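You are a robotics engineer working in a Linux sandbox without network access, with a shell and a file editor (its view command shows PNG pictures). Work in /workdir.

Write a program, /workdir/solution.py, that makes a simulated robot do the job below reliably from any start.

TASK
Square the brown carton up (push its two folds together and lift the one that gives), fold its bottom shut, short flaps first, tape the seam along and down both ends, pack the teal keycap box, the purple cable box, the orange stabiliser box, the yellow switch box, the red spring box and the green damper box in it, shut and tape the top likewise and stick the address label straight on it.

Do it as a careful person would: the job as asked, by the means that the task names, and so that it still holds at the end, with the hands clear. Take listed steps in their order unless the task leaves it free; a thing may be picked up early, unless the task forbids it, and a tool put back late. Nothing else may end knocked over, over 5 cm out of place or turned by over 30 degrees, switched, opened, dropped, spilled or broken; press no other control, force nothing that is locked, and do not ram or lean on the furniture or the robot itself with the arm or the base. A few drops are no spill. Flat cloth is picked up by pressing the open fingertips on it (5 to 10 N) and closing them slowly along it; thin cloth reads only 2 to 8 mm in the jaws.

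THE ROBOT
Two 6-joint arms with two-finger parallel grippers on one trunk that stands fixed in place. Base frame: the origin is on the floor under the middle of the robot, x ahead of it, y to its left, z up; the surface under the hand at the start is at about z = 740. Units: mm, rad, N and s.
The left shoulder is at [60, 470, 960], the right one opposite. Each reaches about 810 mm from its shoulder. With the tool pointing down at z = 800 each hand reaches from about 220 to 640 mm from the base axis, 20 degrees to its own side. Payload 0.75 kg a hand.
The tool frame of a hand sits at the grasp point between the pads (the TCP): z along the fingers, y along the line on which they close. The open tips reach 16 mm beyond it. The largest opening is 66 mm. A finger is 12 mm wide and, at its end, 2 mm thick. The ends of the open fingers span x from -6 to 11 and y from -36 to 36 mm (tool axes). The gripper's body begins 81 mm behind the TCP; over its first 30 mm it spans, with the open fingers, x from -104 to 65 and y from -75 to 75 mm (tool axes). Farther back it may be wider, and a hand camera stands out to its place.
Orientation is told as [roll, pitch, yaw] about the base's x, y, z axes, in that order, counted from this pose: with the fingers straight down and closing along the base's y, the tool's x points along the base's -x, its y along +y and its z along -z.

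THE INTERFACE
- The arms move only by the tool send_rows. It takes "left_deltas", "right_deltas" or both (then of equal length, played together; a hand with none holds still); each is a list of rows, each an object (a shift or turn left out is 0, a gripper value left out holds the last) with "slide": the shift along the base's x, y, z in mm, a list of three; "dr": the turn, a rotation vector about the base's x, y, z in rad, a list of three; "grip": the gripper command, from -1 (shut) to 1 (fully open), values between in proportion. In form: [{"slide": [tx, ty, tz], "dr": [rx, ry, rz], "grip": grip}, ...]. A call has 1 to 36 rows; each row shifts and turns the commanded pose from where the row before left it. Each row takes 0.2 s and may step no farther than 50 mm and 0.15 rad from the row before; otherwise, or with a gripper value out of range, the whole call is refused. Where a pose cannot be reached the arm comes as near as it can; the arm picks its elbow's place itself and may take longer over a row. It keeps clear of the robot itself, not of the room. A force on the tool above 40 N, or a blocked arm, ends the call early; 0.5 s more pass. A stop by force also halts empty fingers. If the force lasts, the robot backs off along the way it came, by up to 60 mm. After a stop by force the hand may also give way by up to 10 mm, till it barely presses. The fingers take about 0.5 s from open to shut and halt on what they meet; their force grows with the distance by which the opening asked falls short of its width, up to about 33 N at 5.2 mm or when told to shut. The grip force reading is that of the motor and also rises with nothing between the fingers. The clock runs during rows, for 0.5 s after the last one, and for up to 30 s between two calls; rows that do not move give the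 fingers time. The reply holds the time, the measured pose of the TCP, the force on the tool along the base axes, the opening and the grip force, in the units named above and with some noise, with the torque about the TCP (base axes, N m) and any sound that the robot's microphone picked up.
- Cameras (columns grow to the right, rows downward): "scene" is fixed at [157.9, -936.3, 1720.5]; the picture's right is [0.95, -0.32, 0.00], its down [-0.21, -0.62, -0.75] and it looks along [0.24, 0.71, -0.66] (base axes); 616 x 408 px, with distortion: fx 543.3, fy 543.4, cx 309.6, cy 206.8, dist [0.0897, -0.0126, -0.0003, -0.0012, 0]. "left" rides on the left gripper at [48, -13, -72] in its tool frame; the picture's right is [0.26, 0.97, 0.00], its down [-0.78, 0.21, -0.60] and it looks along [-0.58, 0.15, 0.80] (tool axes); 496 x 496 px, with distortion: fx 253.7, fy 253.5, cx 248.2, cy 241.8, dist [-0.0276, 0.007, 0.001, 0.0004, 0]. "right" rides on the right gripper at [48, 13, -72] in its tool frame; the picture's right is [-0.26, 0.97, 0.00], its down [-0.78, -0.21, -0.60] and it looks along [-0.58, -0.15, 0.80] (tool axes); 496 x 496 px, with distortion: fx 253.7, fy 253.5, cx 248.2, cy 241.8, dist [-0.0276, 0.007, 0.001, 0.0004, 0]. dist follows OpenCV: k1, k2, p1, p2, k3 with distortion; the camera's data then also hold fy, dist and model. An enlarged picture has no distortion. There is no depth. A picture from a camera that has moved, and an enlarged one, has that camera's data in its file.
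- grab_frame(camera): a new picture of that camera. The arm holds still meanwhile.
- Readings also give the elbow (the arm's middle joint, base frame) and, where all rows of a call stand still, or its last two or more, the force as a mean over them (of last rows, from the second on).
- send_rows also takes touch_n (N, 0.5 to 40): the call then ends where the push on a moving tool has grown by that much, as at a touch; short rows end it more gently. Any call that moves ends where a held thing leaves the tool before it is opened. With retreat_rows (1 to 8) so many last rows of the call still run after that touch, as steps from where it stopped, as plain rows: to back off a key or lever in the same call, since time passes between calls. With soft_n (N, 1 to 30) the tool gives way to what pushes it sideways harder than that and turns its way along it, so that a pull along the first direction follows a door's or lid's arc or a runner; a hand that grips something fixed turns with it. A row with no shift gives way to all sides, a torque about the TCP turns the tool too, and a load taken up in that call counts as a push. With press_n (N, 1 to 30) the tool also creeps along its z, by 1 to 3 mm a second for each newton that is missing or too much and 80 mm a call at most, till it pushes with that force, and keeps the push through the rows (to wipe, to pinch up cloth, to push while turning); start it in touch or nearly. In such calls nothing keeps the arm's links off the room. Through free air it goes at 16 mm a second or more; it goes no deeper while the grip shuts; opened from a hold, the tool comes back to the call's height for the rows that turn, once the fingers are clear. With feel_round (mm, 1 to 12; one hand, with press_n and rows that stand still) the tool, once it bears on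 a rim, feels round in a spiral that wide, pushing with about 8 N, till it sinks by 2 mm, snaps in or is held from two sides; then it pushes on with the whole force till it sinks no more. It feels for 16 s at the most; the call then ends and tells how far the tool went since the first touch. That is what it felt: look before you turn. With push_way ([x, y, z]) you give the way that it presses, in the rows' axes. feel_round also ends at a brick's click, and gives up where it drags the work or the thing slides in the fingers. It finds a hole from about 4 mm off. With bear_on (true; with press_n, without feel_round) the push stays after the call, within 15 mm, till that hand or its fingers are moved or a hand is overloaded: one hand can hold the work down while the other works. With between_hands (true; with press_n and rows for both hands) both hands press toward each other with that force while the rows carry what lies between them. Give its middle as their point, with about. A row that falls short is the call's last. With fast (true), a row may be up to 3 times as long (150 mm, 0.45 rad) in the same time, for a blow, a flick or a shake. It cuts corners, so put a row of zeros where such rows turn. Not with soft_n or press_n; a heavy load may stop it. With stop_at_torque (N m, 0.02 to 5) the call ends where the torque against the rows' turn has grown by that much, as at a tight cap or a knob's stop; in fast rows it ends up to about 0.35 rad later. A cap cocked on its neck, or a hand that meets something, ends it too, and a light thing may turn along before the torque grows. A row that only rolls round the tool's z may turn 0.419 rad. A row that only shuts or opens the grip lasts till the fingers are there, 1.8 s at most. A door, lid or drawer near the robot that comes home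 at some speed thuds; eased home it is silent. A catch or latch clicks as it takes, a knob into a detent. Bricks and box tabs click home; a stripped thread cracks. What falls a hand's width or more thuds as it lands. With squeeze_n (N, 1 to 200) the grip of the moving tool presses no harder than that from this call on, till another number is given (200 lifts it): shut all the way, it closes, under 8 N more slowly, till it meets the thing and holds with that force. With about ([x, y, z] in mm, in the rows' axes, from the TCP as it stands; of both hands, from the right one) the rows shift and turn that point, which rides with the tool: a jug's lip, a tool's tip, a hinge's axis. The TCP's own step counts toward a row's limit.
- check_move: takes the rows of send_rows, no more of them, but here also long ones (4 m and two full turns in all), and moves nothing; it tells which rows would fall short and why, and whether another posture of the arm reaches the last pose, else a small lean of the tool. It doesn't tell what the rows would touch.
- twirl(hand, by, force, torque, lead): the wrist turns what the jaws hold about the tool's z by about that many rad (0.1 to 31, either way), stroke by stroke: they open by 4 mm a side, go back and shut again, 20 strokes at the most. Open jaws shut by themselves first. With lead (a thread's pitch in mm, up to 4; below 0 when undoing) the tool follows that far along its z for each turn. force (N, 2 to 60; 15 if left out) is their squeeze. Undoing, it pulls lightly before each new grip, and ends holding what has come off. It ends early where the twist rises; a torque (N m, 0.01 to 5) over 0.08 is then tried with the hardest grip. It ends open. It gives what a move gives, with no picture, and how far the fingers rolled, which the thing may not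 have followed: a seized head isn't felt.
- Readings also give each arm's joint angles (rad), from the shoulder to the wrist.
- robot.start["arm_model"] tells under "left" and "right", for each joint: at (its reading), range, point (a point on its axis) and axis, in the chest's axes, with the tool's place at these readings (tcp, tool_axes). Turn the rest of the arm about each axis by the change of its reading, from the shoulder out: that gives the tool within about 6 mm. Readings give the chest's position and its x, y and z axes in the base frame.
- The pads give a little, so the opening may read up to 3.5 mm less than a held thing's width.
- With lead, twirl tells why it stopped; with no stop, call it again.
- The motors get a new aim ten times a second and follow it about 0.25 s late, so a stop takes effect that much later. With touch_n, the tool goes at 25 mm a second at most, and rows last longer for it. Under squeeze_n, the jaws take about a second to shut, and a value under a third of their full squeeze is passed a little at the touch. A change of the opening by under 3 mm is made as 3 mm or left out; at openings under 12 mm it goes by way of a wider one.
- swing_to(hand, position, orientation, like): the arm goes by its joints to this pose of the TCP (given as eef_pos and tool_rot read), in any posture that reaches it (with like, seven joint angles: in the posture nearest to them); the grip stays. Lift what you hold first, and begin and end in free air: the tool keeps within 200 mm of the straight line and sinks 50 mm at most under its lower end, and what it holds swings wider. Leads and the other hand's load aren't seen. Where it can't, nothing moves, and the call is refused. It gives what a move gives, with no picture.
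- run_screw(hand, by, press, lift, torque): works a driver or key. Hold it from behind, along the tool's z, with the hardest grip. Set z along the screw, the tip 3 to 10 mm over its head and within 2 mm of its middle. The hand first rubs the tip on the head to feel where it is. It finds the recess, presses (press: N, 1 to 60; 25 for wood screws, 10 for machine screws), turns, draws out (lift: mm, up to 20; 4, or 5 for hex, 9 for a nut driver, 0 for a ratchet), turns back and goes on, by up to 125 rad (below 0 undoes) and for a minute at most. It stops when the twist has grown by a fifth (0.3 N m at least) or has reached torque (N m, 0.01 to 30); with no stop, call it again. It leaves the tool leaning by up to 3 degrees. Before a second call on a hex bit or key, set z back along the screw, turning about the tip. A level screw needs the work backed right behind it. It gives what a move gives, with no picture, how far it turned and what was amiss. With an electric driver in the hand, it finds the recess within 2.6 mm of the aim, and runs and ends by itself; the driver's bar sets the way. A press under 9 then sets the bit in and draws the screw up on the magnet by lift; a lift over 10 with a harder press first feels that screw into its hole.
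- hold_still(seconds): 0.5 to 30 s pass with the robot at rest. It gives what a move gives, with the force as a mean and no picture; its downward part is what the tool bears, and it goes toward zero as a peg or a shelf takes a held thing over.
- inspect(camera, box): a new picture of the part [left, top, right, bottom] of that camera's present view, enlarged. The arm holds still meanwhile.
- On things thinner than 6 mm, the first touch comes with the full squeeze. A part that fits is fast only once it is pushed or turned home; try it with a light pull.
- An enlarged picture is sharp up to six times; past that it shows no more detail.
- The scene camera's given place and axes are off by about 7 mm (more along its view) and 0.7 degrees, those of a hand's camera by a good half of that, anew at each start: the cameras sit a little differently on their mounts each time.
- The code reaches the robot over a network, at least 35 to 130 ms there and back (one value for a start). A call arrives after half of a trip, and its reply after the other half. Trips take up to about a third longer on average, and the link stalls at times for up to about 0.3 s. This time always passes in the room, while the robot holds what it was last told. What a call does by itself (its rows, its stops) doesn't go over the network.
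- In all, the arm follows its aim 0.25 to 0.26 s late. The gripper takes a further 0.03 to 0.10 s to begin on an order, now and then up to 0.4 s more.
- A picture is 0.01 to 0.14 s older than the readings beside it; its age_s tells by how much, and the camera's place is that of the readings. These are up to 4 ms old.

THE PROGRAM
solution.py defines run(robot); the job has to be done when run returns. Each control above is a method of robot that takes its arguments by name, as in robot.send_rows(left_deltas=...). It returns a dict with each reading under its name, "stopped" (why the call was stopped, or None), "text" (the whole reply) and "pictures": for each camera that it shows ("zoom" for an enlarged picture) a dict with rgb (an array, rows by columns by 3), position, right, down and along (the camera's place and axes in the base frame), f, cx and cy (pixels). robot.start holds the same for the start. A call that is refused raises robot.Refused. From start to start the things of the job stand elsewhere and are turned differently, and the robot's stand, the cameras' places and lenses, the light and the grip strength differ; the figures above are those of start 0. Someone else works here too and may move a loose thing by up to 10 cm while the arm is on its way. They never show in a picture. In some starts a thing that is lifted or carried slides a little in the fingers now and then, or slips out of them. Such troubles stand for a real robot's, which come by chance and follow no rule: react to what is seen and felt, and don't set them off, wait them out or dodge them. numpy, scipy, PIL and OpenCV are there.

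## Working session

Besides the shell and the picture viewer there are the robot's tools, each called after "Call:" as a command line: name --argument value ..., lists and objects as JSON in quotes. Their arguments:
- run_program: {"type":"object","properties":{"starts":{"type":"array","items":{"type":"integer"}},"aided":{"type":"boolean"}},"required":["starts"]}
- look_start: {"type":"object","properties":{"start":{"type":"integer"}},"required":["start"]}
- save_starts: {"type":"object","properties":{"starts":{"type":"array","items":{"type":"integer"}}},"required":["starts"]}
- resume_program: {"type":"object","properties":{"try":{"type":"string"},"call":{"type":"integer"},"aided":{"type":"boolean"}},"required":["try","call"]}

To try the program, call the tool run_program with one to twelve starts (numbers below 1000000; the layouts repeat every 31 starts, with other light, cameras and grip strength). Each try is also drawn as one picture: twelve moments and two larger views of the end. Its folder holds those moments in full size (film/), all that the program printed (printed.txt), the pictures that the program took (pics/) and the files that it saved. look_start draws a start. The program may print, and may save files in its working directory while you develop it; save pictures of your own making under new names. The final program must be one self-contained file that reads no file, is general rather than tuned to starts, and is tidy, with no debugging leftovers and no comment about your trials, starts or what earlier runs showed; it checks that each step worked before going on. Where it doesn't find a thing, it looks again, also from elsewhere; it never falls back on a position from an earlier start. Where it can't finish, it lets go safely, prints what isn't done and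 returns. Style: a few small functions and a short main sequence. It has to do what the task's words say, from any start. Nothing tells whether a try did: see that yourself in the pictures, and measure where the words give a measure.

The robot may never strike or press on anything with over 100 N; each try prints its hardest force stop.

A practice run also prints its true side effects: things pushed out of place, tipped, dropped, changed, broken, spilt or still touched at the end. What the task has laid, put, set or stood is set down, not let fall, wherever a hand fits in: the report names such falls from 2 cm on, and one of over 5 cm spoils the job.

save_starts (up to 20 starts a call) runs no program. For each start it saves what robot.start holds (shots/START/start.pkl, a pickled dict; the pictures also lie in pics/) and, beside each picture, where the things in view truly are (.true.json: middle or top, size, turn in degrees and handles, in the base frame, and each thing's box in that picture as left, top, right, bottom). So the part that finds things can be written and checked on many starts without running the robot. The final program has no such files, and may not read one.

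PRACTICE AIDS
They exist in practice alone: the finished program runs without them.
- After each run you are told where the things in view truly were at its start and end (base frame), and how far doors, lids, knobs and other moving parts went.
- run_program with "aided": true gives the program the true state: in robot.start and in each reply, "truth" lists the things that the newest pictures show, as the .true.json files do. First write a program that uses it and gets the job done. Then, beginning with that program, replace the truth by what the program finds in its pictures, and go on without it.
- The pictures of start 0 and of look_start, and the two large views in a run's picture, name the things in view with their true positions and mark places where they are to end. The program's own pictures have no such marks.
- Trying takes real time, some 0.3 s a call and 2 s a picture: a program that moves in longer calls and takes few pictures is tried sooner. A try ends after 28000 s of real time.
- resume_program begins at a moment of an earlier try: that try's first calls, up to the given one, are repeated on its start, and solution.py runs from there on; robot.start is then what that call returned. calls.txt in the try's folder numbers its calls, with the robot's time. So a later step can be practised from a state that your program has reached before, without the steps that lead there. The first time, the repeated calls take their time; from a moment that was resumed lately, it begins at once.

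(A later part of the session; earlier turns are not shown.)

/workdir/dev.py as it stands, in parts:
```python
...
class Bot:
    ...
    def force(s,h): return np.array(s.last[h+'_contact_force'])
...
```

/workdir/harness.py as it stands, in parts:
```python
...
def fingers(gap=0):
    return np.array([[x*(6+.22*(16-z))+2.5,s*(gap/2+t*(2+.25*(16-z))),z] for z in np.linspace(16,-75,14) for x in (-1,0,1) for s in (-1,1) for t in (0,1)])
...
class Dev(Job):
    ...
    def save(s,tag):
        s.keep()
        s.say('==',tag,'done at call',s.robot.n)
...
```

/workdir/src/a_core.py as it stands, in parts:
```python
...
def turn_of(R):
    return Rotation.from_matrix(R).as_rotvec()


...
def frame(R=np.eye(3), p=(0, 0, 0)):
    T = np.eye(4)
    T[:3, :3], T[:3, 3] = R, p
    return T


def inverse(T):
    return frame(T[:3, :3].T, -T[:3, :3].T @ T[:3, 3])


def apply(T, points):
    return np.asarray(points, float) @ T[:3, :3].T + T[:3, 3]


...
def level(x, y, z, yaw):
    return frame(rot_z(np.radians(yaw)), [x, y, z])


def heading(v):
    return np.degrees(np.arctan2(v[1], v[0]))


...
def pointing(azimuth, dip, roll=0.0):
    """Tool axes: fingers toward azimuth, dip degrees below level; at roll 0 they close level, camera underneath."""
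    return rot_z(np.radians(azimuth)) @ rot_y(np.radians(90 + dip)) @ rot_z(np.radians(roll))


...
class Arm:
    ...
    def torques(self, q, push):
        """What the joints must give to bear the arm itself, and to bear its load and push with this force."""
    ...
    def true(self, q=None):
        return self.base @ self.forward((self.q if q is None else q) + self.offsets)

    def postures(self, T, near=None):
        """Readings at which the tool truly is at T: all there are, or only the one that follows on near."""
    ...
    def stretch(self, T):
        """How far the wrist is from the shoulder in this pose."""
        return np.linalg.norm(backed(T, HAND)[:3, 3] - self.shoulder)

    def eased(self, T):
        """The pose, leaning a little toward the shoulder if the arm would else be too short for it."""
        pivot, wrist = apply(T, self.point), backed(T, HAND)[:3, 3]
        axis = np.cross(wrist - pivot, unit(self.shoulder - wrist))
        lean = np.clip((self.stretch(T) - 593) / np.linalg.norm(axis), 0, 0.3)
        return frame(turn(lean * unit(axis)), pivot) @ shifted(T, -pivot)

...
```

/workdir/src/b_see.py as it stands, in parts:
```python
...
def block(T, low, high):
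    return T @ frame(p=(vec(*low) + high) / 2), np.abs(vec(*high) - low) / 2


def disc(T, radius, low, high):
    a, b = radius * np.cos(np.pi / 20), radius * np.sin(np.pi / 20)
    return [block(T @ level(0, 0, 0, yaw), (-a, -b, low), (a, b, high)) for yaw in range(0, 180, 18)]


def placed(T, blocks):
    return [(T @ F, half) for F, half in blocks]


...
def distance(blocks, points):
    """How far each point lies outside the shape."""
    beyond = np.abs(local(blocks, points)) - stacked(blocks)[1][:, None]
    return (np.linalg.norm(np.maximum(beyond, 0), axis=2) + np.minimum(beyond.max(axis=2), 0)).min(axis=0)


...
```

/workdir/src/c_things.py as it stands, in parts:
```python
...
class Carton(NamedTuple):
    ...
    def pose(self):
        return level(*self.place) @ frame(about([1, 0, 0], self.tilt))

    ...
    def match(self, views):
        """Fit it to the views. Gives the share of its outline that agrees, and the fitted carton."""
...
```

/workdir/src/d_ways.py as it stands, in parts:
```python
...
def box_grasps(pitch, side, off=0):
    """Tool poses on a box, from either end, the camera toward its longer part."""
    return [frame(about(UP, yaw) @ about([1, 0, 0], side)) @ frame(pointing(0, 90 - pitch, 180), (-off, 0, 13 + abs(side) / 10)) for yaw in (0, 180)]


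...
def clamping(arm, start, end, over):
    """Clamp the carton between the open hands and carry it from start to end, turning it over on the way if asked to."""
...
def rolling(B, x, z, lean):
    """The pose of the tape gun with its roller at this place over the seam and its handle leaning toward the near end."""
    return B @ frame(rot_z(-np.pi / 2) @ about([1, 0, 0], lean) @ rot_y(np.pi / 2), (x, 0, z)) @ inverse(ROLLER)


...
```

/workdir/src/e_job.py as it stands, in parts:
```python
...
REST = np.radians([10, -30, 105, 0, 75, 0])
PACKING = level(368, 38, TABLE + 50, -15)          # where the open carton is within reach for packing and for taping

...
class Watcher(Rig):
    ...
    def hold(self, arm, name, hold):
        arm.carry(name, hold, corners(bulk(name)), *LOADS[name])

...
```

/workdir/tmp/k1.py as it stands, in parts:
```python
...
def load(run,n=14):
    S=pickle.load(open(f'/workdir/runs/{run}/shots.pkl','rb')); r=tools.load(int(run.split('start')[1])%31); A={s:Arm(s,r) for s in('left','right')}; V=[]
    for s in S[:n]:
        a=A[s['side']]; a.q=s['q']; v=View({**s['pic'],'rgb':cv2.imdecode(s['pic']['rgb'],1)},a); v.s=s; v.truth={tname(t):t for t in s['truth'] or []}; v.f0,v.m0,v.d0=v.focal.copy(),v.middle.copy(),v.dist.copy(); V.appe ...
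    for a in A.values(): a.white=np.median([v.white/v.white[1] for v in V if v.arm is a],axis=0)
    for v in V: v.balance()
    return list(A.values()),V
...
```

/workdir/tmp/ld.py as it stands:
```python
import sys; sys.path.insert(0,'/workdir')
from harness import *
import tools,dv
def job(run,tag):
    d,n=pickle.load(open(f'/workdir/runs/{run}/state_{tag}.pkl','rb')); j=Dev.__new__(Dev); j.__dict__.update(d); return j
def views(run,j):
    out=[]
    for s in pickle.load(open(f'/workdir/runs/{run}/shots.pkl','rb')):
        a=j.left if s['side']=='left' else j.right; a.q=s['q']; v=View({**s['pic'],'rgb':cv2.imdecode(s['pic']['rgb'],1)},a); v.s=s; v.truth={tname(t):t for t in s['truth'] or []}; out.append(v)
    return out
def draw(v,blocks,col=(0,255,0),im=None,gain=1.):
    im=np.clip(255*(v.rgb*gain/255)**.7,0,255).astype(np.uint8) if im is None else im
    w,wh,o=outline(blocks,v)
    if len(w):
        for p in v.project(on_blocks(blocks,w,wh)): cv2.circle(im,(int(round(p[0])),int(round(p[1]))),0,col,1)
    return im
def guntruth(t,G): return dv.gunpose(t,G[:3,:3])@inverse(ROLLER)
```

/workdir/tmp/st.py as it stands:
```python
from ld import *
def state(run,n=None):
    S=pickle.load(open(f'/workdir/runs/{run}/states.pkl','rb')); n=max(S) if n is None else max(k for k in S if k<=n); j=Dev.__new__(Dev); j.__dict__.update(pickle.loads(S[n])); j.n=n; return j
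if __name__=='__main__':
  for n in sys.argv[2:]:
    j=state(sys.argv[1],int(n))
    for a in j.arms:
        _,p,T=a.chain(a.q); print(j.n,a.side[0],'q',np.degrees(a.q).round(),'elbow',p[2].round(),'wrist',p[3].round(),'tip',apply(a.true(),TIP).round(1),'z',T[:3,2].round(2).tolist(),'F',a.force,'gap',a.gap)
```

Call:
resume_program --try "098_start4" --call 330 --aided true

```text
start 4: the program ran to its end; ended at 858 s after 8 calls; force stops 1, the hardest at 40 N; side effects: post carton back top is still touched; post carton front top is still touched; post gun is still touched; picture: runs/099_start4/film.png
truly, at the start (base frame, mm): brown carton middle [319.0, 117.0, 742.0], turned -81.0 degrees; teal keycap box middle [323.0, 316.0, 758.0], turned 137.0 degrees; brown carton inside top [277.0, 110.0, 823.0], turned -81.0 degrees; purple cable box middle [444.0, 320.0, 758.0], turned -85.0 degrees; orange stabiliser box middle [585.0, 220.0, 758.0], turned -176.0 degrees; yellow switch box middle [511.0, 508.0, 758.0], turned 147.0 degrees; red spring box middle [429.0, 425.0, 758.0], turned 167.0 degrees; green damper box middle [524.0, 395.0, 758.0], turned -41.0 degrees; address label middle [482.0, -417.0, 815.0], turned -90.0 degrees; brown carton back bottom flap middle [256.0, -55.0, 751.0], turned to 0.0 degrees (shut 90.0, open 0.0); brown carton back wall middle [343.0, -41.0, 751.0], turned to 178.0 degrees (shut 90.0, open 0.0); brown carton front bottom flap middle [231.0, 103.0, 742.0], turned to 0.0 degrees (shut 90.0, open 0.0); brown carton left bottom flap middle [229.0, 138.0, 748.0], turned to 0.0 degrees (shut 90.0, open 0.0); brown carton left wall middle [313.0, 152.0, 748.0], turned to 2.0 degrees (shut 90.0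, open 0.0); brown carton back top flap middle [431.0, -27.0, 751.0], turned to 0.0 degrees (shut 90.0, open 0.0); brown carton front top flap middle [406.0, 131.0, 742.0], turned to 0.0 degrees (shut 90.0, open 0.0)
truly, at the end (base frame, mm): brown carton middle [345.0, -37.0, 790.0], turned 165.0 degrees; teal keycap box middle [435.0, 63.0, 765.0], turned -21.0 degrees; brown carton inside top [366.0, 42.0, 748.0], turned 165.0 degrees; purple cable box middle [423.0, 0.0, 765.0], turned -17.0 degrees; orange stabiliser box middle [352.0, 52.0, 761.0], turned -104.0 degrees; yellow switch box middle [431.0, 66.0, 801.0], turned -20.0 degrees; red spring box middle [420.0, 1.0, 801.0], turned -17.0 degrees; green damper box middle [362.0, 48.0, 799.0], turned -105.0 degrees; address label middle [482.0, -417.0, 815.0], turned -90.0 degrees; blue tape gun middle [527.0, 2.0, 903.0], turned -41.0 degrees; brown carton back top flap middle [370.0, 84.0, 839.0], turned to 88.9 degrees (shut 90.0, open 0.0); brown carton front top flap middle [355.0, 2.0, 839.0], turned to 88.4 degrees (shut 90.0, open 0.0); brown carton back wall middle [380.0, 123.0, 790.0], turned to 92.4 degrees (shut 90.0, open 0.0); brown carton left top flap middle [436.0, 22.0, 834.0], turned to 89.7 degrees (shut 90.0, open 0.0); brown carton left wall middle [476.0, 13.0, 790.0], turned to 87.6 degrees (shut 90.0, open 0.0); brown carton left bottom flap middle [436.0, 22.0, 745.0], turned to 89.7 degrees (shut 90.0, open 0.0)
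truly, parts that move: brown carton back bottom flap turns from 90 (shut) to 0 (open) degrees: 0 at the start, -2.2 to 90.3 on the way, 90 at the end; brown carton back wall turns from 90 (shut) to 0 (open) degrees: 178 at the start, 45 to 178 on the way, 92.4 at the end; brown carton front bottom flap turns from 90 (shut) to 0 (open) degrees: 0 at the start, 0 to 90.3 on the way, 90 at the end; brown carton left bottom flap turns from 90 (shut) to 0 (open) degrees: 0 at the start, 0 to 148.6 on the way, 89.7 at the end; brown carton left wall turns from 90 (shut) to 0 (open) degrees: 2 at the start, 2 to 135 on the way, 87.6 at the end; brown carton back top flap turns from 90 (shut) to 0 (open) degrees: 0 at the start, -96.6 to 90.3 on the way, 88.9 at the end; brown carton front top flap turns from 90 (shut) to 0 (open) degrees: 0 at the start, -100.5 to 90.3 on the way, 88.4 at the end; brown carton left top flap turns from 90 (shut) to 0 (open) degrees: 0 at the start, 0 to 99.9 on the way, 89.7 at the end
  850 hold [-2.7  0.5  1.5] [0.4 4.6 1.2]
  850   seat gun [-1. -0.  0.] [-0.  0.  0.]
  850 hold [-3.   0.8  0.7] [0.4 4.4 1.1]
  853      r [ 517.   17. 1007.] err [-1.  1. -0.] F [-12. -13.  -8.] gap 21.8
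  853 333 (160, 40, 15) read [158.   2.  40.] true [151.  -2.  38.] -15 21.8 
  855      r [538.  10. 971.] err [-0.  0. -1.] F [-16. -14.  -8.] gap 21.8
  855 335 (150, 5, 5) read [151.  -0.   4.] true [144.  -6.   2.] -6 21.8 
  856      r [528.  15. 949.] err [  1.   2. -18.] F [29. 24. -4.] gap 21.8
  856 337 (138, 0, 5) read [137.  -1. -17.] true [131.  -5. -20.] -5 21.8 
  858    >> 338 stopped in row 3 (right hand): the force on the tool passed its limit at 40 N (the readings are from after the stop); the commande
  858 CRASH Failed('stopped in row 3 (right hand): the force on the tool passed its limit at 40 N (the readings are from after the stop)') send:309 < send:54 < play:323 < play:62 < together:347 < go:350
```

```bash
cd /workdir/tmp && cat > far.py <<'E'
from st import *
import sys
for run in sys.argv[1:]:
    S=pickle.load(open(f'/workdir/runs/{run}/states.pkl','rb'))
    for n in sorted(S):
        j=Dev.__new__(Dev); j.__dict__.update(pickle.loads(S[n])); R=j.right
        if R.holds=='gun' and j.carton is not None:
            B=j.carton.pose(); G=R.true()@inverse(R.hold); p=apply(inverse(B)@G,ROLLER[:3,3]); g=apply(inverse(B)@R.true(R.goal)@inverse(R.hold),ROLLER[:3,3])
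            if g[0]>100 and g[2]<75 and abs(g[1])<5:
                print(run[4:],n,'top' if j.carton.under else 'bot','goal',g[[0,2]].round(),'err',(p-g).round(),'q',np.degrees(R.q).round(),'str %.0f'%R.stretch(R.true()),'F',R.force.round(),'|F| %.0f'%np.linalg.norm(R.force),'hold',np.degrees(turn_of((inverse(GUN_GRASP)@R.hold)[:3,:3]))[1].round(),j.sounds[7:12])
E
python3 far.py 091_start1 091_start8 091_start11 091_start25 092_start12 092_start15 092_start26 098_start3 098_start4 098_start6 098_start7 | grep -v "goal \[108"
```

```text
start1 143 bot goal [138.  -0.] err [1. 2. 1.] q [ 34.  32.  51.  18.  69. -36.] str 568 F [16. 11.  0.] |F| 19 hold 6.0 
start1 144 bot goal [128.  40.] err [-13.   5.  -2.] q [ 40.  26.  54.  11.  69. -32.] str 562 F [11.  2. -7.] |F| 13 hold 6.0 rip, 
start1 339 top goal [138.  -0.] err [4. 1. 3.] q [ 40.  41.  50.  19.  60. -38.] str 569 F [16. 13. -2.] |F| 21 hold 5.0 
start1 340 top goal [128.  40.] err [-11.   6.   0.] q [ 46.  33.  56.  12.  57. -34.] str 557 F [15.  8. -4.] |F| 18 hold 5.0 rip, 
start8 143 bot goal [138.  -0.] err [0. 3. 8.] q [ 42.  28.  59.  12.  55. -31.] str 558 F [15. 12. -0.] |F| 19 hold 2.0 
start8 144 bot goal [128.  40.] err [-10.   3.   1.] q [ 48.  24.  58.   3.  57. -25.] str 558 F [ 8. -2. -8.] |F| 11 hold 2.0 rip, 
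start8 329 top goal [138.   0.] err [1. 4. 8.] q [ 40.  38.  56.  18.  48. -40.] str 564 F [16. 14. -3.] |F| 21 hold -0.0 
start8 330 top goal [128.  40.] err [-15.  11.  12.] q [ 46.  31.  61.  10.  45. -34.] str 553 F [10.  4. -4.] |F| 12 hold -0.0 rip, 
start11 129 bot goal [138.   0.] err [ 4. -2.  4.] q [ 34.  30.  54.  20.  61. -35.] str 565 F [15. 10. -0.] |F| 18 hold 3.0 
start11 130 bot goal [128.  40.] err [-12.   4.  -0.] q [ 41.  25.  57.  12.  59. -31.] str 559 F [ 6. -1. -9.] |F| 11 hold 3.0 rip, 
start11 325 top goal [138.   0.] err [5. 1. 4.] q [ 41.  44.  43.  18.  58. -33.] str 582 F [16. 14. -3.] |F| 21 hold 5.0 
start11 326 top goal [128.  40.] err [-13.   7.   1.] q [ 47.  36.  51.  10.  55. -29.] str 570 F [18. 12. -2.] |F| 22 hold 5.0 rip, 
start25 181 bot goal [138.   0.] err [3. 2. 5.] q [ 35.  28.  57.  20.  60. -40.] str 559 F [17. 12.  1.] |F| 21 hold 4.0 
start25 182 bot goal [128.  40.] err [-8.  2.  2.] q [ 41.  23.  59.  11.  60. -35.] str 556 F [ 9.  0. -8.] |F| 12 hold 4.0 rip, 
start25 387 top goal [138.  -0.] err [4. 4. 6.] q [ 40.  42.  47.  22.  54. -42.] str 577 F [19. 15. -1.] |F| 24 hold 2.0 
start25 388 top goal [128.  40.] err [-10.   9.   2.] q [ 45.  35.  55.  14.  50. -39.] str 564 F [19. 11. -3.] |F| 22 hold 2.0 rip, 
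start12 163 bot goal [138.   0.] err [4. 1. 1.] q [ 35.  28.  59.  17.  59. -41.] str 552 F [16. 10.  0.] |F| 18 hold 3.0 
start12 164 bot goal [128.  40.] err [-9.  1. -3.] q [ 41.  23.  61.   8.  59. -36.] str 548 F [ 9.  1. -7.] |F| 12 hold 3.0 rip, 
start12 206 bot goal [138.   0.] err [5. 0. 4.] q [ 35.  27.  61.  19.  57. -43.] str 548 F [15. 11. -0.] |F| 19 hold 1.0 
start12 207 bot goal [128.  40.] err [-7.  2.  2.] q [ 41.  21.  63.  10.  57. -39.] str 543 F [14.  4. -1.] |F| 15 hold 1.0 rip, 
start12 405 top goal [138.   0.] err [4. 3. 4.] q [ 41.  36.  61.  17.  46. -40.] str 547 F [13. 10. -4.] |F| 17 hold 0.0 
start12 406 top goal [128.  40.] err [-10.   5.  -0.] q [ 47.  30.  65.   7.  45. -33.] str 540 F [15.  7. -6.] |F| 17 hold 0.0 rip, 
start15 216 bot goal [138.  -0.] err [0. 3. 6.] q [ 36.  27.  59.  14.  59. -34.] str 557 F [14.  9.  1.] |F| 17 hold 3.0 
start15 217 bot goal [128.  40.] err [-12.   6.   3.] q [ 42.  22.  61.   6.  59. -30.] str 553 F [ 8.  0. -8.] |F| 12 hold 3.0 rip, 
start15 402 top goal [138.  -0.] err [4. 0. 4.] q [ 42.  41.  52.  14.  52. -35.] str 569 F [15. 13. -2.] |F| 20 hold 2.0 
start15 403 top goal [128.  40.] err [-12.   8.   1.] q [ 48.  34.  58.   5.  48. -30.] str 559 F [11.  5. -6.] |F| 13 hold 2.0 rip, 
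start26 141 bot goal [138.   0.] err [1. 3. 7.] q [ 35.  22.  68.  22.  52. -41.] str 539 F [13.  8. -0.] |F| 15 hold 0.0 
start26 142 bot goal [128.  40.] err [-15.   7.   9.] q [ 42.  16.  69.  12.  52. -34.] str 535 F [ 6. -0. -5.] |F| 8 hold 0.0 rip, 
start26 341 top goal [138.   0.] err [1. 1. 4.] q [ 41.  39.  51.  16.  55. -37.] str 575 F [16. 12. -2.] |F| 20 hold 6.0 
start26 342 top goal [128.  40.] err [-15.  10.   9.] q [ 47.  32.  56.   9.  53. -32.] str 564 F [12.  8. -2.] |F| 15 hold 6.0 rip, 
start3 182 bot goal [138.  -0.] err [4. 2. 7.] q [ 36.  28.  58.  15.  59. -38.] str 560 F [15. 11.  2.] |F| 19 hold 4.0 
start3 183 bot goal [128.  40.] err [-8.  3.  2.] q [ 42.  22.  61.   6.  58. -33.] str 554 F [  5.  -3. -11.] |F| 13 hold 4.0 rip, 
start3 380 top goal [138.   0.] err [3. 5. 8.] q [ 42.  39.  55.  22.  50. -46.] str 565 F [17. 14. -2.] |F| 22 hold 1.0 
start3 381 top goal [128.  40.] err [-9.  9.  3.] q [ 47.  31.  62.  13.  46. -41.] str 551 F [14.  8. -5.] |F| 17 hold 1.0 rip, 
start4 140 bot goal [138.  -0.] err [1. 3. 4.] q [ 37.  30.  54.  13.  63. -28.] str 567 F [ 8.  6. -4.] |F| 11 hold 5.0 
start4 141 bot goal [128.  40.] err [-11.   3.  -0.] q [ 43.  25.  56.   5.  64. -24.] str 564 F [ 8.  0. -8.] |F| 12 hold 5.0 rip, 
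start4 332 top goal [138.   0.] err [  2.  -1. -10.] q [ 42.  46.  44.  15.  59. -33.] str 583 F [23. 20. -3.] |F| 31 hold 4.0 
start4 334 top goal [119. -29.] err [-1.  0.  0.] q [ 44.  45.  47.  15.  57. -33.] str 577 F [-4. -3. -4.] |F| 7 hold 4.0 rip
start4 366 top goal [138.   0.] err [1. 1. 4.] q [ 43.  41.  49.  13.  57. -29.] str 574 F [17. 14. -2.] |F| 22 hold 5.0 
start4 367 top goal [128.  40.] err [-12.   8.   2.] q [ 49.  34.  55.   5.  55. -25.] str 564 F [16. 11. -3.] |F| 20 hold 5.0 rip, 
start6 169 bot goal [138.   0.] err [2. 2. 3.] q [ 34.  31.  51.  17.  65. -36.] str 565 F [17. 10.  1.] |F| 20 hold 6.0 
start6 170 bot goal [128.  40.] err [-12.   5.   3.] q [ 40.  25.  54.   9.  64. -32.] str 560 F [11.  4. -6.] |F| 13 hold 6.0 rip, 
start6 347 top goal [138.   0.] err [ 3.  3. -1.] q [ 40.  49.  34.  18.  65. -39.] str 590 F [13. 10. -4.] |F| 17 hold 7.0 
start6 349 top goal [125. -27.] err [1. 0. 1.] q [ 41.  49.  38.  18.  64. -40.] str 585 F [-10.  -9.  -7.] |F| 15 hold 7.0 rip
start6 381 top goal [138.   0.] err [ -1.  -1. -13.] q [ 41.  46.  43.  16.  61. -36.] str 579 F [25. 21. -3.] |F| 33 hold 7.0 
start6 412 top goal [138.   0.] err [ 3. -1. -4.] q [ 42.  40.  51.  15.  56. -34.] str 565 F [18. 16. -2.] |F| 24 hold 7.0 
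start6 455 top goal [138.  -0.] err [ -1.  -3. -19.] q [ 40.  47.  42.  18.  62. -39.] str 580 F [27. 23. -4.] |F| 36 hold 8.0 
start6 457 top goal [125. -26.] err [ 1. -0.  1.] q [ 41.  47.  43.  18.  62. -39.] str 579 F [-12. -10.  -7.] |F| 17 hold 8.0 rip
start7 140 bot goal [138.   0.] err [ 0.  1. -0.] q [ 33.  25.  67.  27.  52. -54.] str 536 F [16.  8. -1.] |F| 18 hold -5.0 
start7 141 bot goal [128.  40.] err [-17.  10.   6.] q [ 39.  18.  69.  18.  50. -47.] str 531 F [ 5. -0. -6.] |F| 8 hold -5.0 
start7 142 bot goal [138.   0.] err [ 1.  1. -0.] q [ 33.  25.  67.  27.  52. -54.] str 537 F [14.  9. -2.] |F| 17 hold -5.0 
start7 143 bot goal [128.  40.] err [-14.   7.  -3.] q [ 39.  19.  69.  19.  50. -48.] str 531 F [ 9.  0. -8.] |F| 12 hold -5.0 
start7 144 bot goal [138.   0.] err [2. 2. 0.] q [ 33.  25.  66.  27.  52. -54.] str 538 F [15.  8. -2.] |F| 17 hold -5.0 
start7 145 bot goal [128.  40.] err [-18.   8.  -4.] q [ 39.  19.  69.  19.  50. -48.] str 531 F [10. -0. -8.] |F| 13 hold -5.0 
start7 146 bot goal [128.  40.] err [-43.  18.   1.] q [ 41.  19.  69.  20.  50. -46.] str 531 F [ 6.  4. -6.] |F| 9 hold -5.0 
start7 184 bot goal [138.   0.] err [3. 0. 2.] q [ 34.  25.  65.  23.  54. -50.] str 542 F [15.  8. -0.] |F| 17 hold -2.0 
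start7 185 bot goal [128.  40.] err [-15.   8.   7.] q [ 40.  19.  66.  15.  53. -44.] str 538 F [ 4. -1. -6.] |F| 7 hold -2.0 
start7 186 bot goal [138.   0.] err [3. 0. 1.] q [ 34.  25.  65.  23.  54. -50.] str 541 F [14.  9. -2.] |F| 17 hold -2.0 
start7 187 bot goal [128.  40.] err [-10.   4.  -3.] q [ 39.  19.  67.  15.  53. -45.] str 536 F [10. -1. -8.] |F| 13 hold -2.0 
start7 188 bot goal [138.   0.] err [ 3. -0.  0.] q [ 34.  25.  65.  23.  54. -50.] str 542 F [14. 10. -0.] |F| 17 hold -2.0 
start7 189 bot goal [128.  40.] err [-14.   6.  -1.] q [ 40.  19.  67.  15.  53. -44.] str 537 F [10.  1. -6.] |F| 12 hold -2.0 
start7 190 bot goal [128.  40.] err [-42.  15.   2.] q [ 41.  19.  67.  16.  53. -42.] str 537 F [ 6.  5. -5.] |F| 10 hold -2.0 
start7 228 bot goal [138.   0.] err [1. 2. 2.] q [ 35.  29.  57.  15.  62. -41.] str 559 F [16. 10.  0.] |F| 18 hold 4.0 
start7 229 bot goal [128.  40.] err [-11.   3.  -0.] q [ 41.  23.  59.   7.  61. -36.] str 555 F [16.  4. -3.] |F| 16 hold 4.0 rip, 
start7 424 top goal [138.  -0.] err [ -0.  -2. -13.] q [ 40.  46.  43.  17.  60. -45.] str 582 F [20. 17. -3.] |F| 26 hold 4.0 
start7 458 top goal [138.  -0.] err [ 1. -1.  2.] q [ 41.  38.  55.  15.  53. -41.] str 562 F [15. 14. -3.] |F| 21 hold 3.0 
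start7 459 top goal [128.  40.] err [-13.   5.  -0.] q [ 47.  31.  61.   6.  50. -36.] str 551 F [18. 11. -3.] |F| 21 hold 3.0 rip, 
```

```bash
cd /workdir && ls runs/099_start4/pics | tail; python3 -c "
from PIL import Image
import glob
f=sorted(glob.glob('runs/099_start4/pics/*zoom*.png'))[-3:]
im=[Image.open(x).convert('RGB') for x in f]; print(f,[i.size for i in im])
im=[i.resize((480,320)) for i in im]
m=Image.new('RGB',(480*len(im),320))
for k,i in enumerate(im): m.paste(i,(480*k,0))
m.save('tmp/m.png')"
```

```text
381_right.json
381_right.png
383_zoom.json
383_zoom.png
385_zoom.json
385_zoom.png
387_zoom.json
387_zoom.png
['runs/099_start4/pics/383_zoom.png', 'runs/099_start4/pics/385_zoom.png', 'runs/099_start4/pics/387_zoom.png'] [(616, 411), (616, 411), (616, 411)]
```

View /workdir/tmp/m.png

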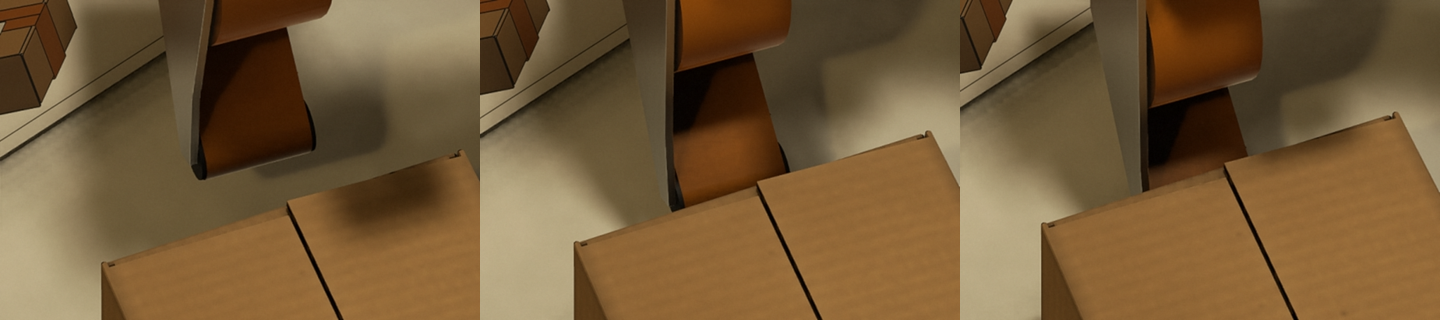

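```bash
cd /workdir/tmp && cat > far2.py <<'E'
from st import *
import sys
for run in sys.argv[1:]:
    S=pickle.load(open(f'/workdir/runs/{run}/states.pkl','rb'))
    for n in sorted(S):
        j=Dev.__new__(Dev); j.__dict__.update(pickle.loads(S[n])); R=j.right
        if R.holds=='gun' and j.carton is not None and j.carton.under:
            B=j.carton.pose(); G=R.true()@inverse(R.hold); p=apply(inverse(B)@G,ROLLER[:3,3]); g=apply(inverse(B)@R.true(R.goal)@inverse(R.hold),ROLLER[:3,3])
            if g[0]>125 and g[2]<75 and abs(g[1])<5:
                own,other=R.torques(R.goal,R.push)
                print(run[4:],n,g[[0,2]].round(),'q',np.degrees(R.q[1:3]).round(),'cmd-q',((R.sent+R.lag-R.q)*1000).round(),'lag',(R.lag*1000).round()[1:3],'extra',((R.sent-R.goal)*1000).round()[1:3],'tau',((own+other)[1:3]/1000).round(1),'F',R.force.round())
E
python3 far2.py 091_start1 091_start11 091_start25 092_start15 098_start4 098_start6 098_start7 099_start4
```

```text
start1 339 [138.  -0.] q [41. 50.] cmd-q [  5. -75.  13.   6. -17.  -4.] lag [-28.   6.] extra [-40. -13.] tau [-12.7  -6.4] F [16. 13. -2.]
start1 340 [128.  40.] q [33. 56.] cmd-q [ 21. -69.   9.  19. -10.  36.] lag [-26.   6.] extra [-36.  -9.] tau [-11.6  -5. ] F [15.  8. -4.]
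start11 325 [138.   0.] q [44. 43.] cmd-q [  4. -75.  14.  10. -18.  -2.] lag [-28.   6.] extra [-41. -13.] tau [-13.1  -6.5] F [16. 14. -3.]
start11 326 [128.  40.] q [36. 51.] cmd-q [ 22. -63.  -6.  15.   1.  38.] lag [-27.   6.] extra [-38. -10.] tau [-12.1  -5.3] F [18. 12. -2.]
start25 387 [138.  -0.] q [42. 47.] cmd-q [  4. -72.  11.   3. -12.  -5.] lag [-28.   6.] extra [-41. -13.] tau [-13.1  -6.6] F [19. 15. -1.]
start25 388 [128.  40.] q [35. 55.] cmd-q [ 23. -67.   2.  12.   2.  47.] lag [-26.   6.] extra [-37. -10.] tau [-12.   -5.2] F [19. 11. -3.]
start15 402 [138.  -0.] q [41. 52.] cmd-q [  6. -59. -15.  -2.  -2.   6.] lag [-28.   6.] extra [-41. -13.] tau [-12.9  -6.5] F [15. 13. -2.]
start15 403 [128.  40.] q [34. 58.] cmd-q [ 19. -59. -14.  20.  10.  38.] lag [-26.   6.] extra [-37. -10.] tau [-11.9  -5.3] F [11.  5. -6.]
start4 332 [138.   0.] q [46. 44.] cmd-q [  5. -93.   7.   2. -12.   1.] lag [-28.   6.] extra [-41. -13.] tau [-13.1  -6.4] F [23. 20. -3.]
start4 366 [138.   0.] q [41. 49.] cmd-q [  2. -69.   6.   3. -18.  -3.] lag [-28.   6.] extra [-40. -13.] tau [-12.9  -6.4] F [17. 14. -2.]
start4 367 [128.  40.] q [34. 55.] cmd-q [ 20. -67.   7.  16.  -8.  41.] lag [-26.   6.] extra [-37. -10.] tau [-11.8  -5.3] F [16. 11. -3.]
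start6 347 [138.   0.] q [49. 34.] cmd-q [  3. -75.  -6.   3.   1.  -0.] lag [-29.   6.] extra [-42. -13.] tau [-13.4  -6.4] F [13. 10. -4.]
start6 349 [125. -27.] q [49. 38.] cmd-q [  3. -69.  -5.   3.  -9.   0.] lag [-27.   6.] extra [-42. -13.] tau [-13.4  -6.4] F [-10.  -9.  -7.]
start6 381 [138.   0.] q [46. 43.] cmd-q [   1. -104.   20.    6.  -22.  -11.] lag [-28.   6.] extra [-41. -13.] tau [-13.1  -6.5] F [25. 21. -3.]
start6 412 [138.   0.] q [40. 51.] cmd-q [  6. -71. -14.  -2.  -2.  10.] lag [-28.   6.] extra [-40. -13.] tau [-12.8  -6.5] F [18. 16. -2.]
start6 455 [138.  -0.] q [47. 42.] cmd-q [  4. -87. -34.   0.  15.   1.] lag [-28.   6.] extra [-41. -13.] tau [-13.2  -6.4] F [27. 23. -4.]
start6 457 [125. -26.] q [47. 43.] cmd-q [  3. -68.  -4.   3. -11.  -2.] lag [-27.   6.] extra [-41. -13.] tau [-13.2  -6.4] F [-12. -10.  -7.]
start7 424 [138.  -0.] q [46. 43.] cmd-q [   6. -109.   28.   -3.  -32.    7.] lag [-28.   6.] extra [-41. -13.] tau [-13.1  -6.5] F [20. 17. -3.]
start7 458 [138.  -0.] q [38. 55.] cmd-q [  0. -59. -15.  10.  -7.  -7.] lag [-28.   6.] extra [-40. -13.] tau [-12.7  -6.5] F [15. 14. -3.]
start7 459 [128.  40.] q [31. 61.] cmd-q [ 19. -55. -18.  17.   5.  41.] lag [-26.   6.] extra [-36. -10.] tau [-11.7  -5.3] F [18. 11. -3.]
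start4 332 [160.  40.] q [39. 48.] cmd-q [ -5. -13. -18.   1.   1.  -8.] lag [28. -6.] extra [-40. -13.] tau [-12.8  -6.6] F [-12. -13.  -8.]
start4 333 [160.  40.] q [39. 48.] cmd-q [ -5. -13. -18.   1.   1.  -8.] lag [28. -6.] extra [-40. -13.] tau [-12.8  -6.6] F [-12. -13.  -8.]
start4 334 [150.   5.] q [47. 38.] cmd-q [ -6. -11. -24.  15.   6.  -9.] lag [29. -6.] extra [-42. -13.] tau [-13.3  -6.4] F [-16. -14.  -8.]
start4 335 [150.   5.] q [47. 38.] cmd-q [ -6. -11. -24.  15.   6.  -9.] lag [29. -6.] extra [-42. -13.] tau [-13.3  -6.4] F [-16. -14.  -8.]
start4 336 [138.  -0.] q [47. 42.] cmd-q [  -1. -107.   13.   10.  -12.  -10.] lag [-28.   6.] extra [-41. -13.] tau [-13.2  -6.4] F [29. 24. -4.]
start4 337 [138.  -0.] q [47. 42.] cmd-q [  -1. -107.   13.   10.  -12.  -10.] lag [-28.   6.] extra [-41. -13.] tau [-13.2  -6.4] F [29. 24. -4.]
```

```bash
cd /workdir/tmp && cat > tq.py <<'E'
from st import *
j=state('098_start4',330); R,L=j.right,j.left
for a in j.arms: a.offsets[:]=0; a.base=np.eye(4)
def tq(B,place,pitch,push=0):
    H=frame(pointing(0,pitch,180),(-45,-17,-1)); j.hold(R,'gun',H); T=rolling(B,*place)@H
    q=R.postures(R.eased(T),R.q)
    if not q: return 'x'
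    own,other=R.torques(q[0],B[:3,0]*push); return '%.1f/%d/%d'%(-(own+other)[1]/1000,np.degrees(q[0][1]),R.stretch(T))
for P in ((368,38,-15),(373,42,-15),(382,36,-15),(360,30,-15),(360,25,-18),(355,20,-20),(350,15,-20)):
    B=level(P[0],P[1],790,P[2])
    ls=[]
    for name in BOXES:
        x,y,h,yaw,off=SLOTS[name]; ls.append(int(max(min(L.stretch(B@level(x,y,h-25+l,yaw+e)@box_grasps(0,0,off)[0]) for e in ((0,) if off else (0,180))) for l in (0,105-h))))
    print(P,*['p%d '%p+' '.join(tq(B,*a[:1],p,a[1]) for a in (((150,5,5),0),((138,0,5),0),((130,0,5),0),((130,0,5),-9))) for p in (41,34,48)],ls,sep=' | ')
B=level(385,-20,869,-22); print([tq(B,(x,0,5),36) for x in (150,138,130)])
E
python3 tq.py; ls ../runs/098_start2/pics | grep zoom
```

```text
(368, 38, -15) | p41 13.0/41/571 12.9/39/563 12.7/38/558 11.9/38/558 | p34 13.3/47/590 13.1/44/582 13.0/43/578 12.2/43/578 | p48 12.8/38/553 12.6/37/545 12.5/36/541 11.6/36/541 | [553, 586, 534, 562, 595, 544]
(373, 42, -15) | p41 13.2/43/577 13.0/41/569 12.9/40/565 12.0/40/565 | p34 13.4/48/596 13.3/46/588 13.2/45/584 12.3/45/584 | p48 13.0/40/560 12.8/38/551 12.7/37/547 11.8/37/547 | [553, 586, 533, 562, 594, 544]
(382, 36, -15) | p41 13.3/44/580 13.1/42/572 13.0/41/567 12.1/41/567 | p34 13.4/48/599 13.4/48/591 13.3/46/586 12.4/46/586 | p48 13.0/41/563 12.9/39/555 12.8/38/550 11.8/38/550 | [564, 596, 543, 572, 604, 554]
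(360, 30, -15) | p41 12.7/38/560 12.6/37/552 12.5/35/548 11.6/35/548 | p34 13.0/43/579 12.8/40/571 12.7/39/567 11.9/39/567 | p48 12.5/35/543 12.4/34/534 12.2/33/530 11.3/33/530 | [554, 588, 536, 563, 596, 546]
(360, 25, -18) | p41 12.4/35/547 12.2/33/540 12.1/32/536 11.3/32/536 | p34 12.7/39/567 12.5/37/559 12.4/36/555 11.6/36/555 | p48 12.2/32/529 12.0/31/521 11.9/30/517 11.1/30/517 | [560, 592, 539, 569, 601, 550]
(355, 20, -20) | p41 12.1/31/534 11.9/30/527 11.8/30/523 11.1/30/523 | p34 12.3/35/554 12.2/34/547 12.1/33/543 11.4/33/543 | p48 11.8/29/515 11.7/28/508 11.6/27/504 10.8/27/504 | [562, 594, 541, 572, 602, 551]
(350, 15, -20) | p41 11.9/30/527 11.7/29/520 11.6/28/516 10.9/28/516 | p34 12.1/33/547 12.0/32/540 11.9/31/536 11.2/31/536 | p48 11.7/28/509 11.5/27/501 11.4/26/497 10.7/26/497 | [563, 595, 542, 572, 604, 553]
['12.1/32/571', '11.9/30/566', '11.8/29/562']
027_zoom.json
027_zoom.png
```

View /workdir/runs/098_start2/pics/027_zoom.png

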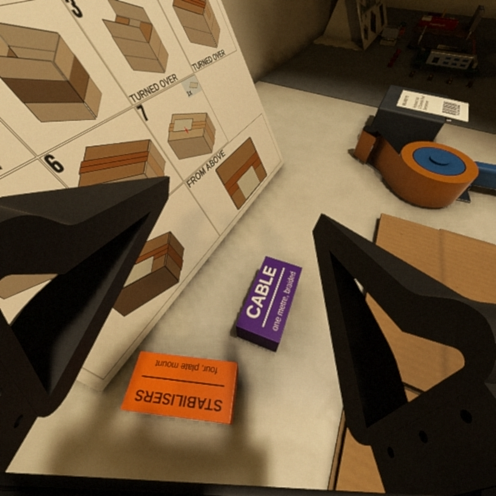

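```bash
cd /workdir && (python3 harness.py 2,8,17,20,4,0 > tmp/dry_a.txt 2>&1; grep -c '!' tmp/dry_a.txt; grep -v "^ *[0-9]* " tmp/dry_a.txt | cut -c1-150 | head -70)
```

```text
190
--- start 2
--- start 8
--- start 17
--- start 20
--- start 4
--- start 0
```

```bash
cd /workdir && python3 -c "
from PIL import Image
im=Image.open('runs/098_start2/pics/027_zoom.png').convert('RGB').crop((30,60,290,330)).resize((1040,1080),Image.BICUBIC); im.save('tmp/m.png')"; grep '!' tmp/dry_a.txt | sed 's/: -\?[0-9]*//g' | sort | uniq -c | sort -rn | head -50
```

```text
     18       ! pack:486>put:188 {'lcarton'}
     18       ! pack:486>put:183 {'lcarton'}
      8       ! tape:418>take:171 {'rshelf'}
      8       ! take:164>approach:156 {'rshelf'}
      8       ! put_back:191>put:188 {'rshelf'}
      8       ! put_back:191>put:183 {'rshelf'}
      7       ! take:164>approach:156 {'lshelf'}
      6       ! tape:438>roll:393 {'rshelfload'}
      6       ! stand_up:368>stand:360 {'rjump'}
      6       ! shut_top:504>perform:140 {'rcarton'}
      6       ! shut_top:500>perform:140 {'lcarton'}
      6       ! shut_top:494>perform:140 {'lcarton', 'rcarton'}
      6       ! put_back:191>put:182 {'rshelf'}
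      6       ! pack:486>put:182 {'lcarton'}
      6       ! fold_short_flaps:382>fold:378 {'lcarton', 'rcarton'}
      6       ! fold:376>perform:140 {'lcarton', 'rcarton'}
      6       ! cut_tape:409>roll:393 {'rshelfload'}
      6       ! cut_tape:407>roll:393 {'rshelfload'}
      6       ! attempt:559>tape:431 {'lshelf'}
      6       ! attempt:559>tape:424 {'lshelf'}
      6       ! attempt:559>shut_top:506 {'lcarton', 'rcarton'}
      6       ! attempt:559>shut_top:496 {'lcarton'}
      4       ! turn_over:465>move_carton:459 {'rlimit', 'rshelf', 'rthings'}
      3       ! square_up:345>bend_over:333 {'lcarton'}
      2       ! turn_over:465>move_carton:460 {'rthings'}
      2       ! turn_over:465>move_carton:459 {'rlimit', 'rshelf'}
      2       ! turn_over:465>move_carton:458 {'rlimit'}
      2       ! take:164>approach:156 {'llimit'}
      2       ! square_up:345>bend_over:331 {'lcarton'}
      2       ! carry:230>take:171 {'llimit'}
      1       ! take:164>approach:152 {'lstretch'}
      1       ! square_up:345>bend_over:331 {'lthings', 'lcarton'}
      1       ! square_up:342>break_open:315 {'lthings'}
      1       ! square_up:342>break_open:311 {'lthings'}
      1       ! carry:231>put:176 {'lstretch'}
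      1       ! attempt:559>survey:46 {'rstretch'}
```

View /workdir/tmp/m.png

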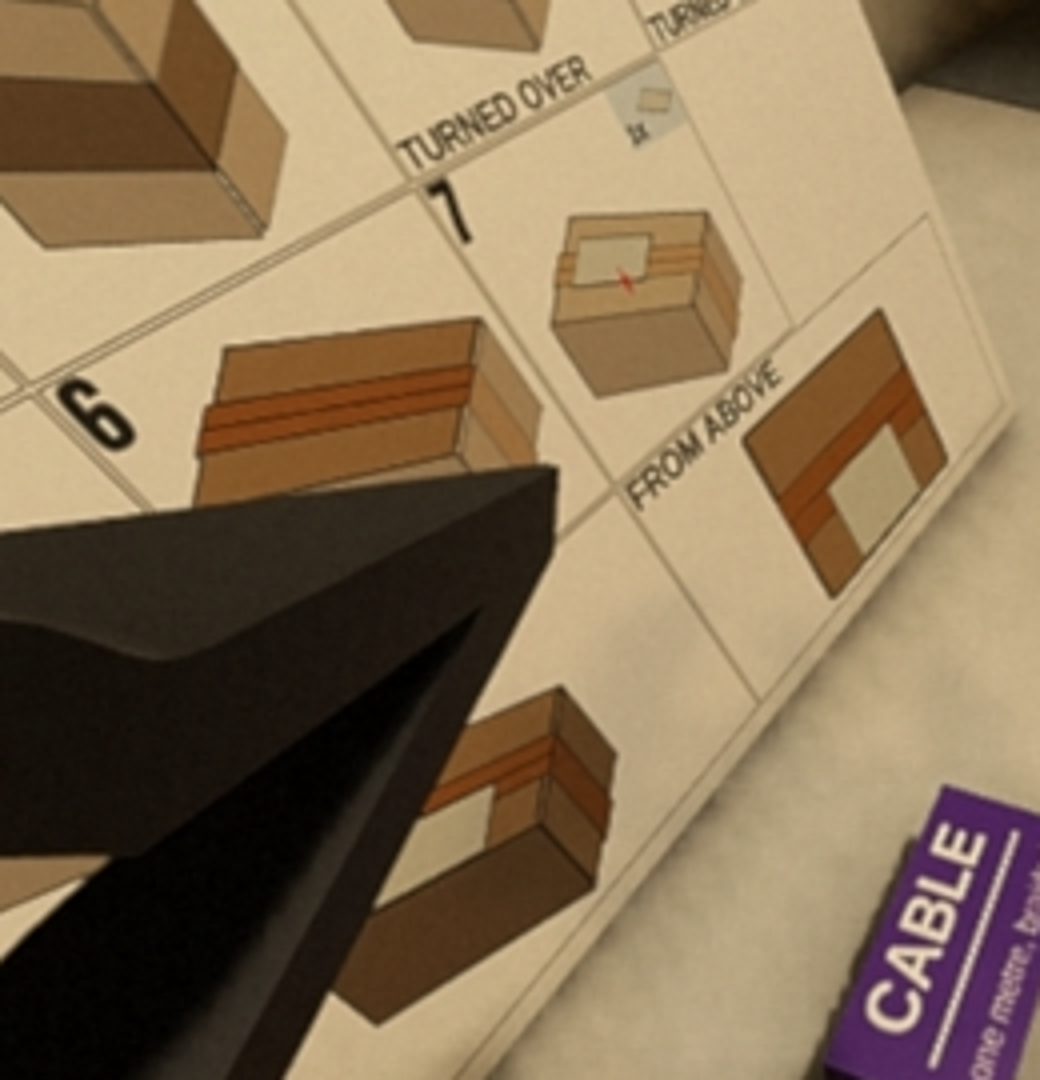

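```bash
cd /workdir && cat > tmp/worst.py <<'E'
import sys,re,ast
def load(f):
    W={}
    for l in open(f):
        m=re.match(r"\s+! (\S+) (\{.*\})",l)
        if m:
            for k,v in ast.literal_eval(m[2]).items():
                key=(re.sub(r':\d+','',m[1])+':'+m[1].split(':')[-1] if '-l' in sys.argv else re.sub(r':\d+','',m[1]),k); W[key]=min(W.get(key,99),v)
        elif 'MISHAP' in l or 'CRASH' in l or 'GAVE' in l: print(f,l.strip()[:150])
    return W
Ws=[load(f) for f in sys.argv[1:] if f!='-l']
for k in sorted(set().union(*Ws)):
    v=[W.get(k,12) for W in Ws]
    if len(Ws)==1 or max(v)-min(v)>1: print(*k,v)
E
cp src/e_job.py /tmp/e0.py
sed -i 's/^PACKING = level(368, 38, TABLE + 50, -15)/PACKING = level(366, 22, TABLE + 50, -18)/' src/e_job.py; python3 harness.py 2,8,17,20,4,0 > tmp/dry_b.txt 2>&1
sed -i 's/^PACKING = level(366, 22, TABLE + 50, -18)/PACKING = level(364, 26, TABLE + 50, -21)/' src/e_job.py; python3 harness.py 2,8,17,20,4,0 > tmp/dry_c.txt 2>&1
python3 tmp/worst.py tmp/dry_a.txt tmp/dry_b.txt tmp/dry_c.txt; sed -i 's/((368,38,-15),(373.*)):/((368,38,-15),(366,22,-18),(376,26,-18),(364,26,-21),(374,30,-21)):/' tmp/tq.py; cd tmp; python3 tq.py
```

```text
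carry>put lstretch [8, 8, 12]
carry>take llimit [11, 8, 8]
take>approach llimit [11, 8, 8]
take>approach lstretch [8, 12, 12]
turn_over>move_carton rthings [-4, -5, -7]
(368, 38, -15) | p41 13.0/41/571 12.9/39/563 12.7/38/558 11.9/38/558 | p34 13.3/47/590 13.1/44/582 13.0/43/578 12.2/43/578 | p48 12.8/38/553 12.6/37/545 12.5/36/541 11.6/36/541 | [553, 586, 534, 562, 595, 544]
(366, 22, -18) | p41 12.5/35/550 12.3/34/542 12.2/33/538 11.4/33/538 | p34 12.7/39/569 12.6/38/562 12.5/36/558 11.7/36/558 | p48 12.3/33/532 12.1/32/524 12.0/31/520 11.2/31/520 | [566, 598, 545, 575, 607, 556]
(376, 26, -18) | p41 12.7/38/560 12.6/36/552 12.5/35/548 11.6/35/548 | p34 13.0/43/579 12.8/40/571 12.7/39/567 11.9/39/567 | p48 12.5/35/542 12.4/34/534 12.3/33/530 11.4/33/530 | [569, 600, 547, 578, 609, 558]
(364, 26, -21) | p41 12.3/33/541 12.1/32/534 12.0/31/530 11.3/31/530 | p34 12.5/37/561 12.4/35/554 12.3/34/550 11.6/34/550 | p48 12.0/31/522 11.9/30/515 11.8/29/511 11.0/29/511 | [564, 594, 540, 573, 602, 551]
(374, 30, -21) | p41 12.5/36/551 12.4/34/543 12.3/33/540 11.5/33/540 | p34 12.8/40/571 12.6/38/564 12.5/37/560 11.8/37/560 | p48 12.3/33/532 12.2/32/525 12.1/31/521 11.3/31/521 | [567, 596, 542, 577, 605, 554]
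['12.1/32/571', '11.9/30/566', '11.8/29/562']
```

```bash
cd /workdir/tmp && cat > gunclr.py <<'E'
from st import *
import glob
seen=set()
for f in sorted(glob.glob('/workdir/runs/0[89]*/states.pkl')):
    run=f.split('/')[-2]; n=int(run.split('start')[1])%31
    if n in seen: continue
    try: j=state(run); G=j.homes.get('gun',j.at['gun'])
    except Exception as e: continue
    seen.add(n); R=j.right
    shape=placed(G,HANDLE+disc(ROLL,54,-21,29)+[block(HERE,(-21,-63,-29),(154,63,-21)),block(HERE,(100,-63,-29),(154,30,27))]); out=[]
    for P in ((368,38,-15),(364,26,-21),(362,32,-24)):
        way,back=clamping(R,j.taping,level(P[0],P[1],790,P[2]),True)
        d=[distance(shape,apply(T,np.r_[BODY,fingers(56)])).min() for T,_ in way[:4]+way[-2:]+back]
        out.append((int(min(d[:4])),int(min(d[4:]))))
    print(run,G[:2,3].round(),round(heading(G[:3,0])),out)
E
python3 gunclr.py
```

```text
091_start1 [ 525. -259.] 11 [(70, 79), (70, 84), (70, 86)]
091_start11 [ 491. -219.] 0 [(15, 37), (15, 35), (15, 39)]
091_start25 [ 427. -395.] 4 [(109, 94), (109, 102), (109, 108)]
091_start8 [ 466. -170.] 13 [(31, 24), (31, 23), (31, 28)]
092_start12 [ 483. -208.] 2 [(11, 31), (11, 28), (11, 31)]
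092_start15 [ 466. -283.] -1 [(11, 48), (11, 54), (11, 68)]
092_start18 [ 457. -405.] 7 [(125, 112), (125, 122), (125, 129)]
092_start20 [ 471. -168.] 10 [(27, 15), (27, 16), (27, 23)]
092_start26 [ 433. -261.] 6 [(3, 46), (3, 46), (3, 51)]
092_start5 [ 456. -206.] 7 [(-1, 33), (-1, 31), (-1, 36)]
098_start2 [ 442. -224.] 10 [(-1, 39), (-1, 39), (-1, 45)]
098_start3 [ 432. -262.] 10 [(6, 45), (6, 49), (6, 56)]
098_start4 [ 420. -265.] 9 [(6, 36), (6, 49), (6, 53)]
098_start6 [ 418. -316.] 6 [(43, 64), (43, 63), (43, 72)]
098_start7 [ 589. -278.] -36 [(91, 71), (91, 78), (91, 80)]
```

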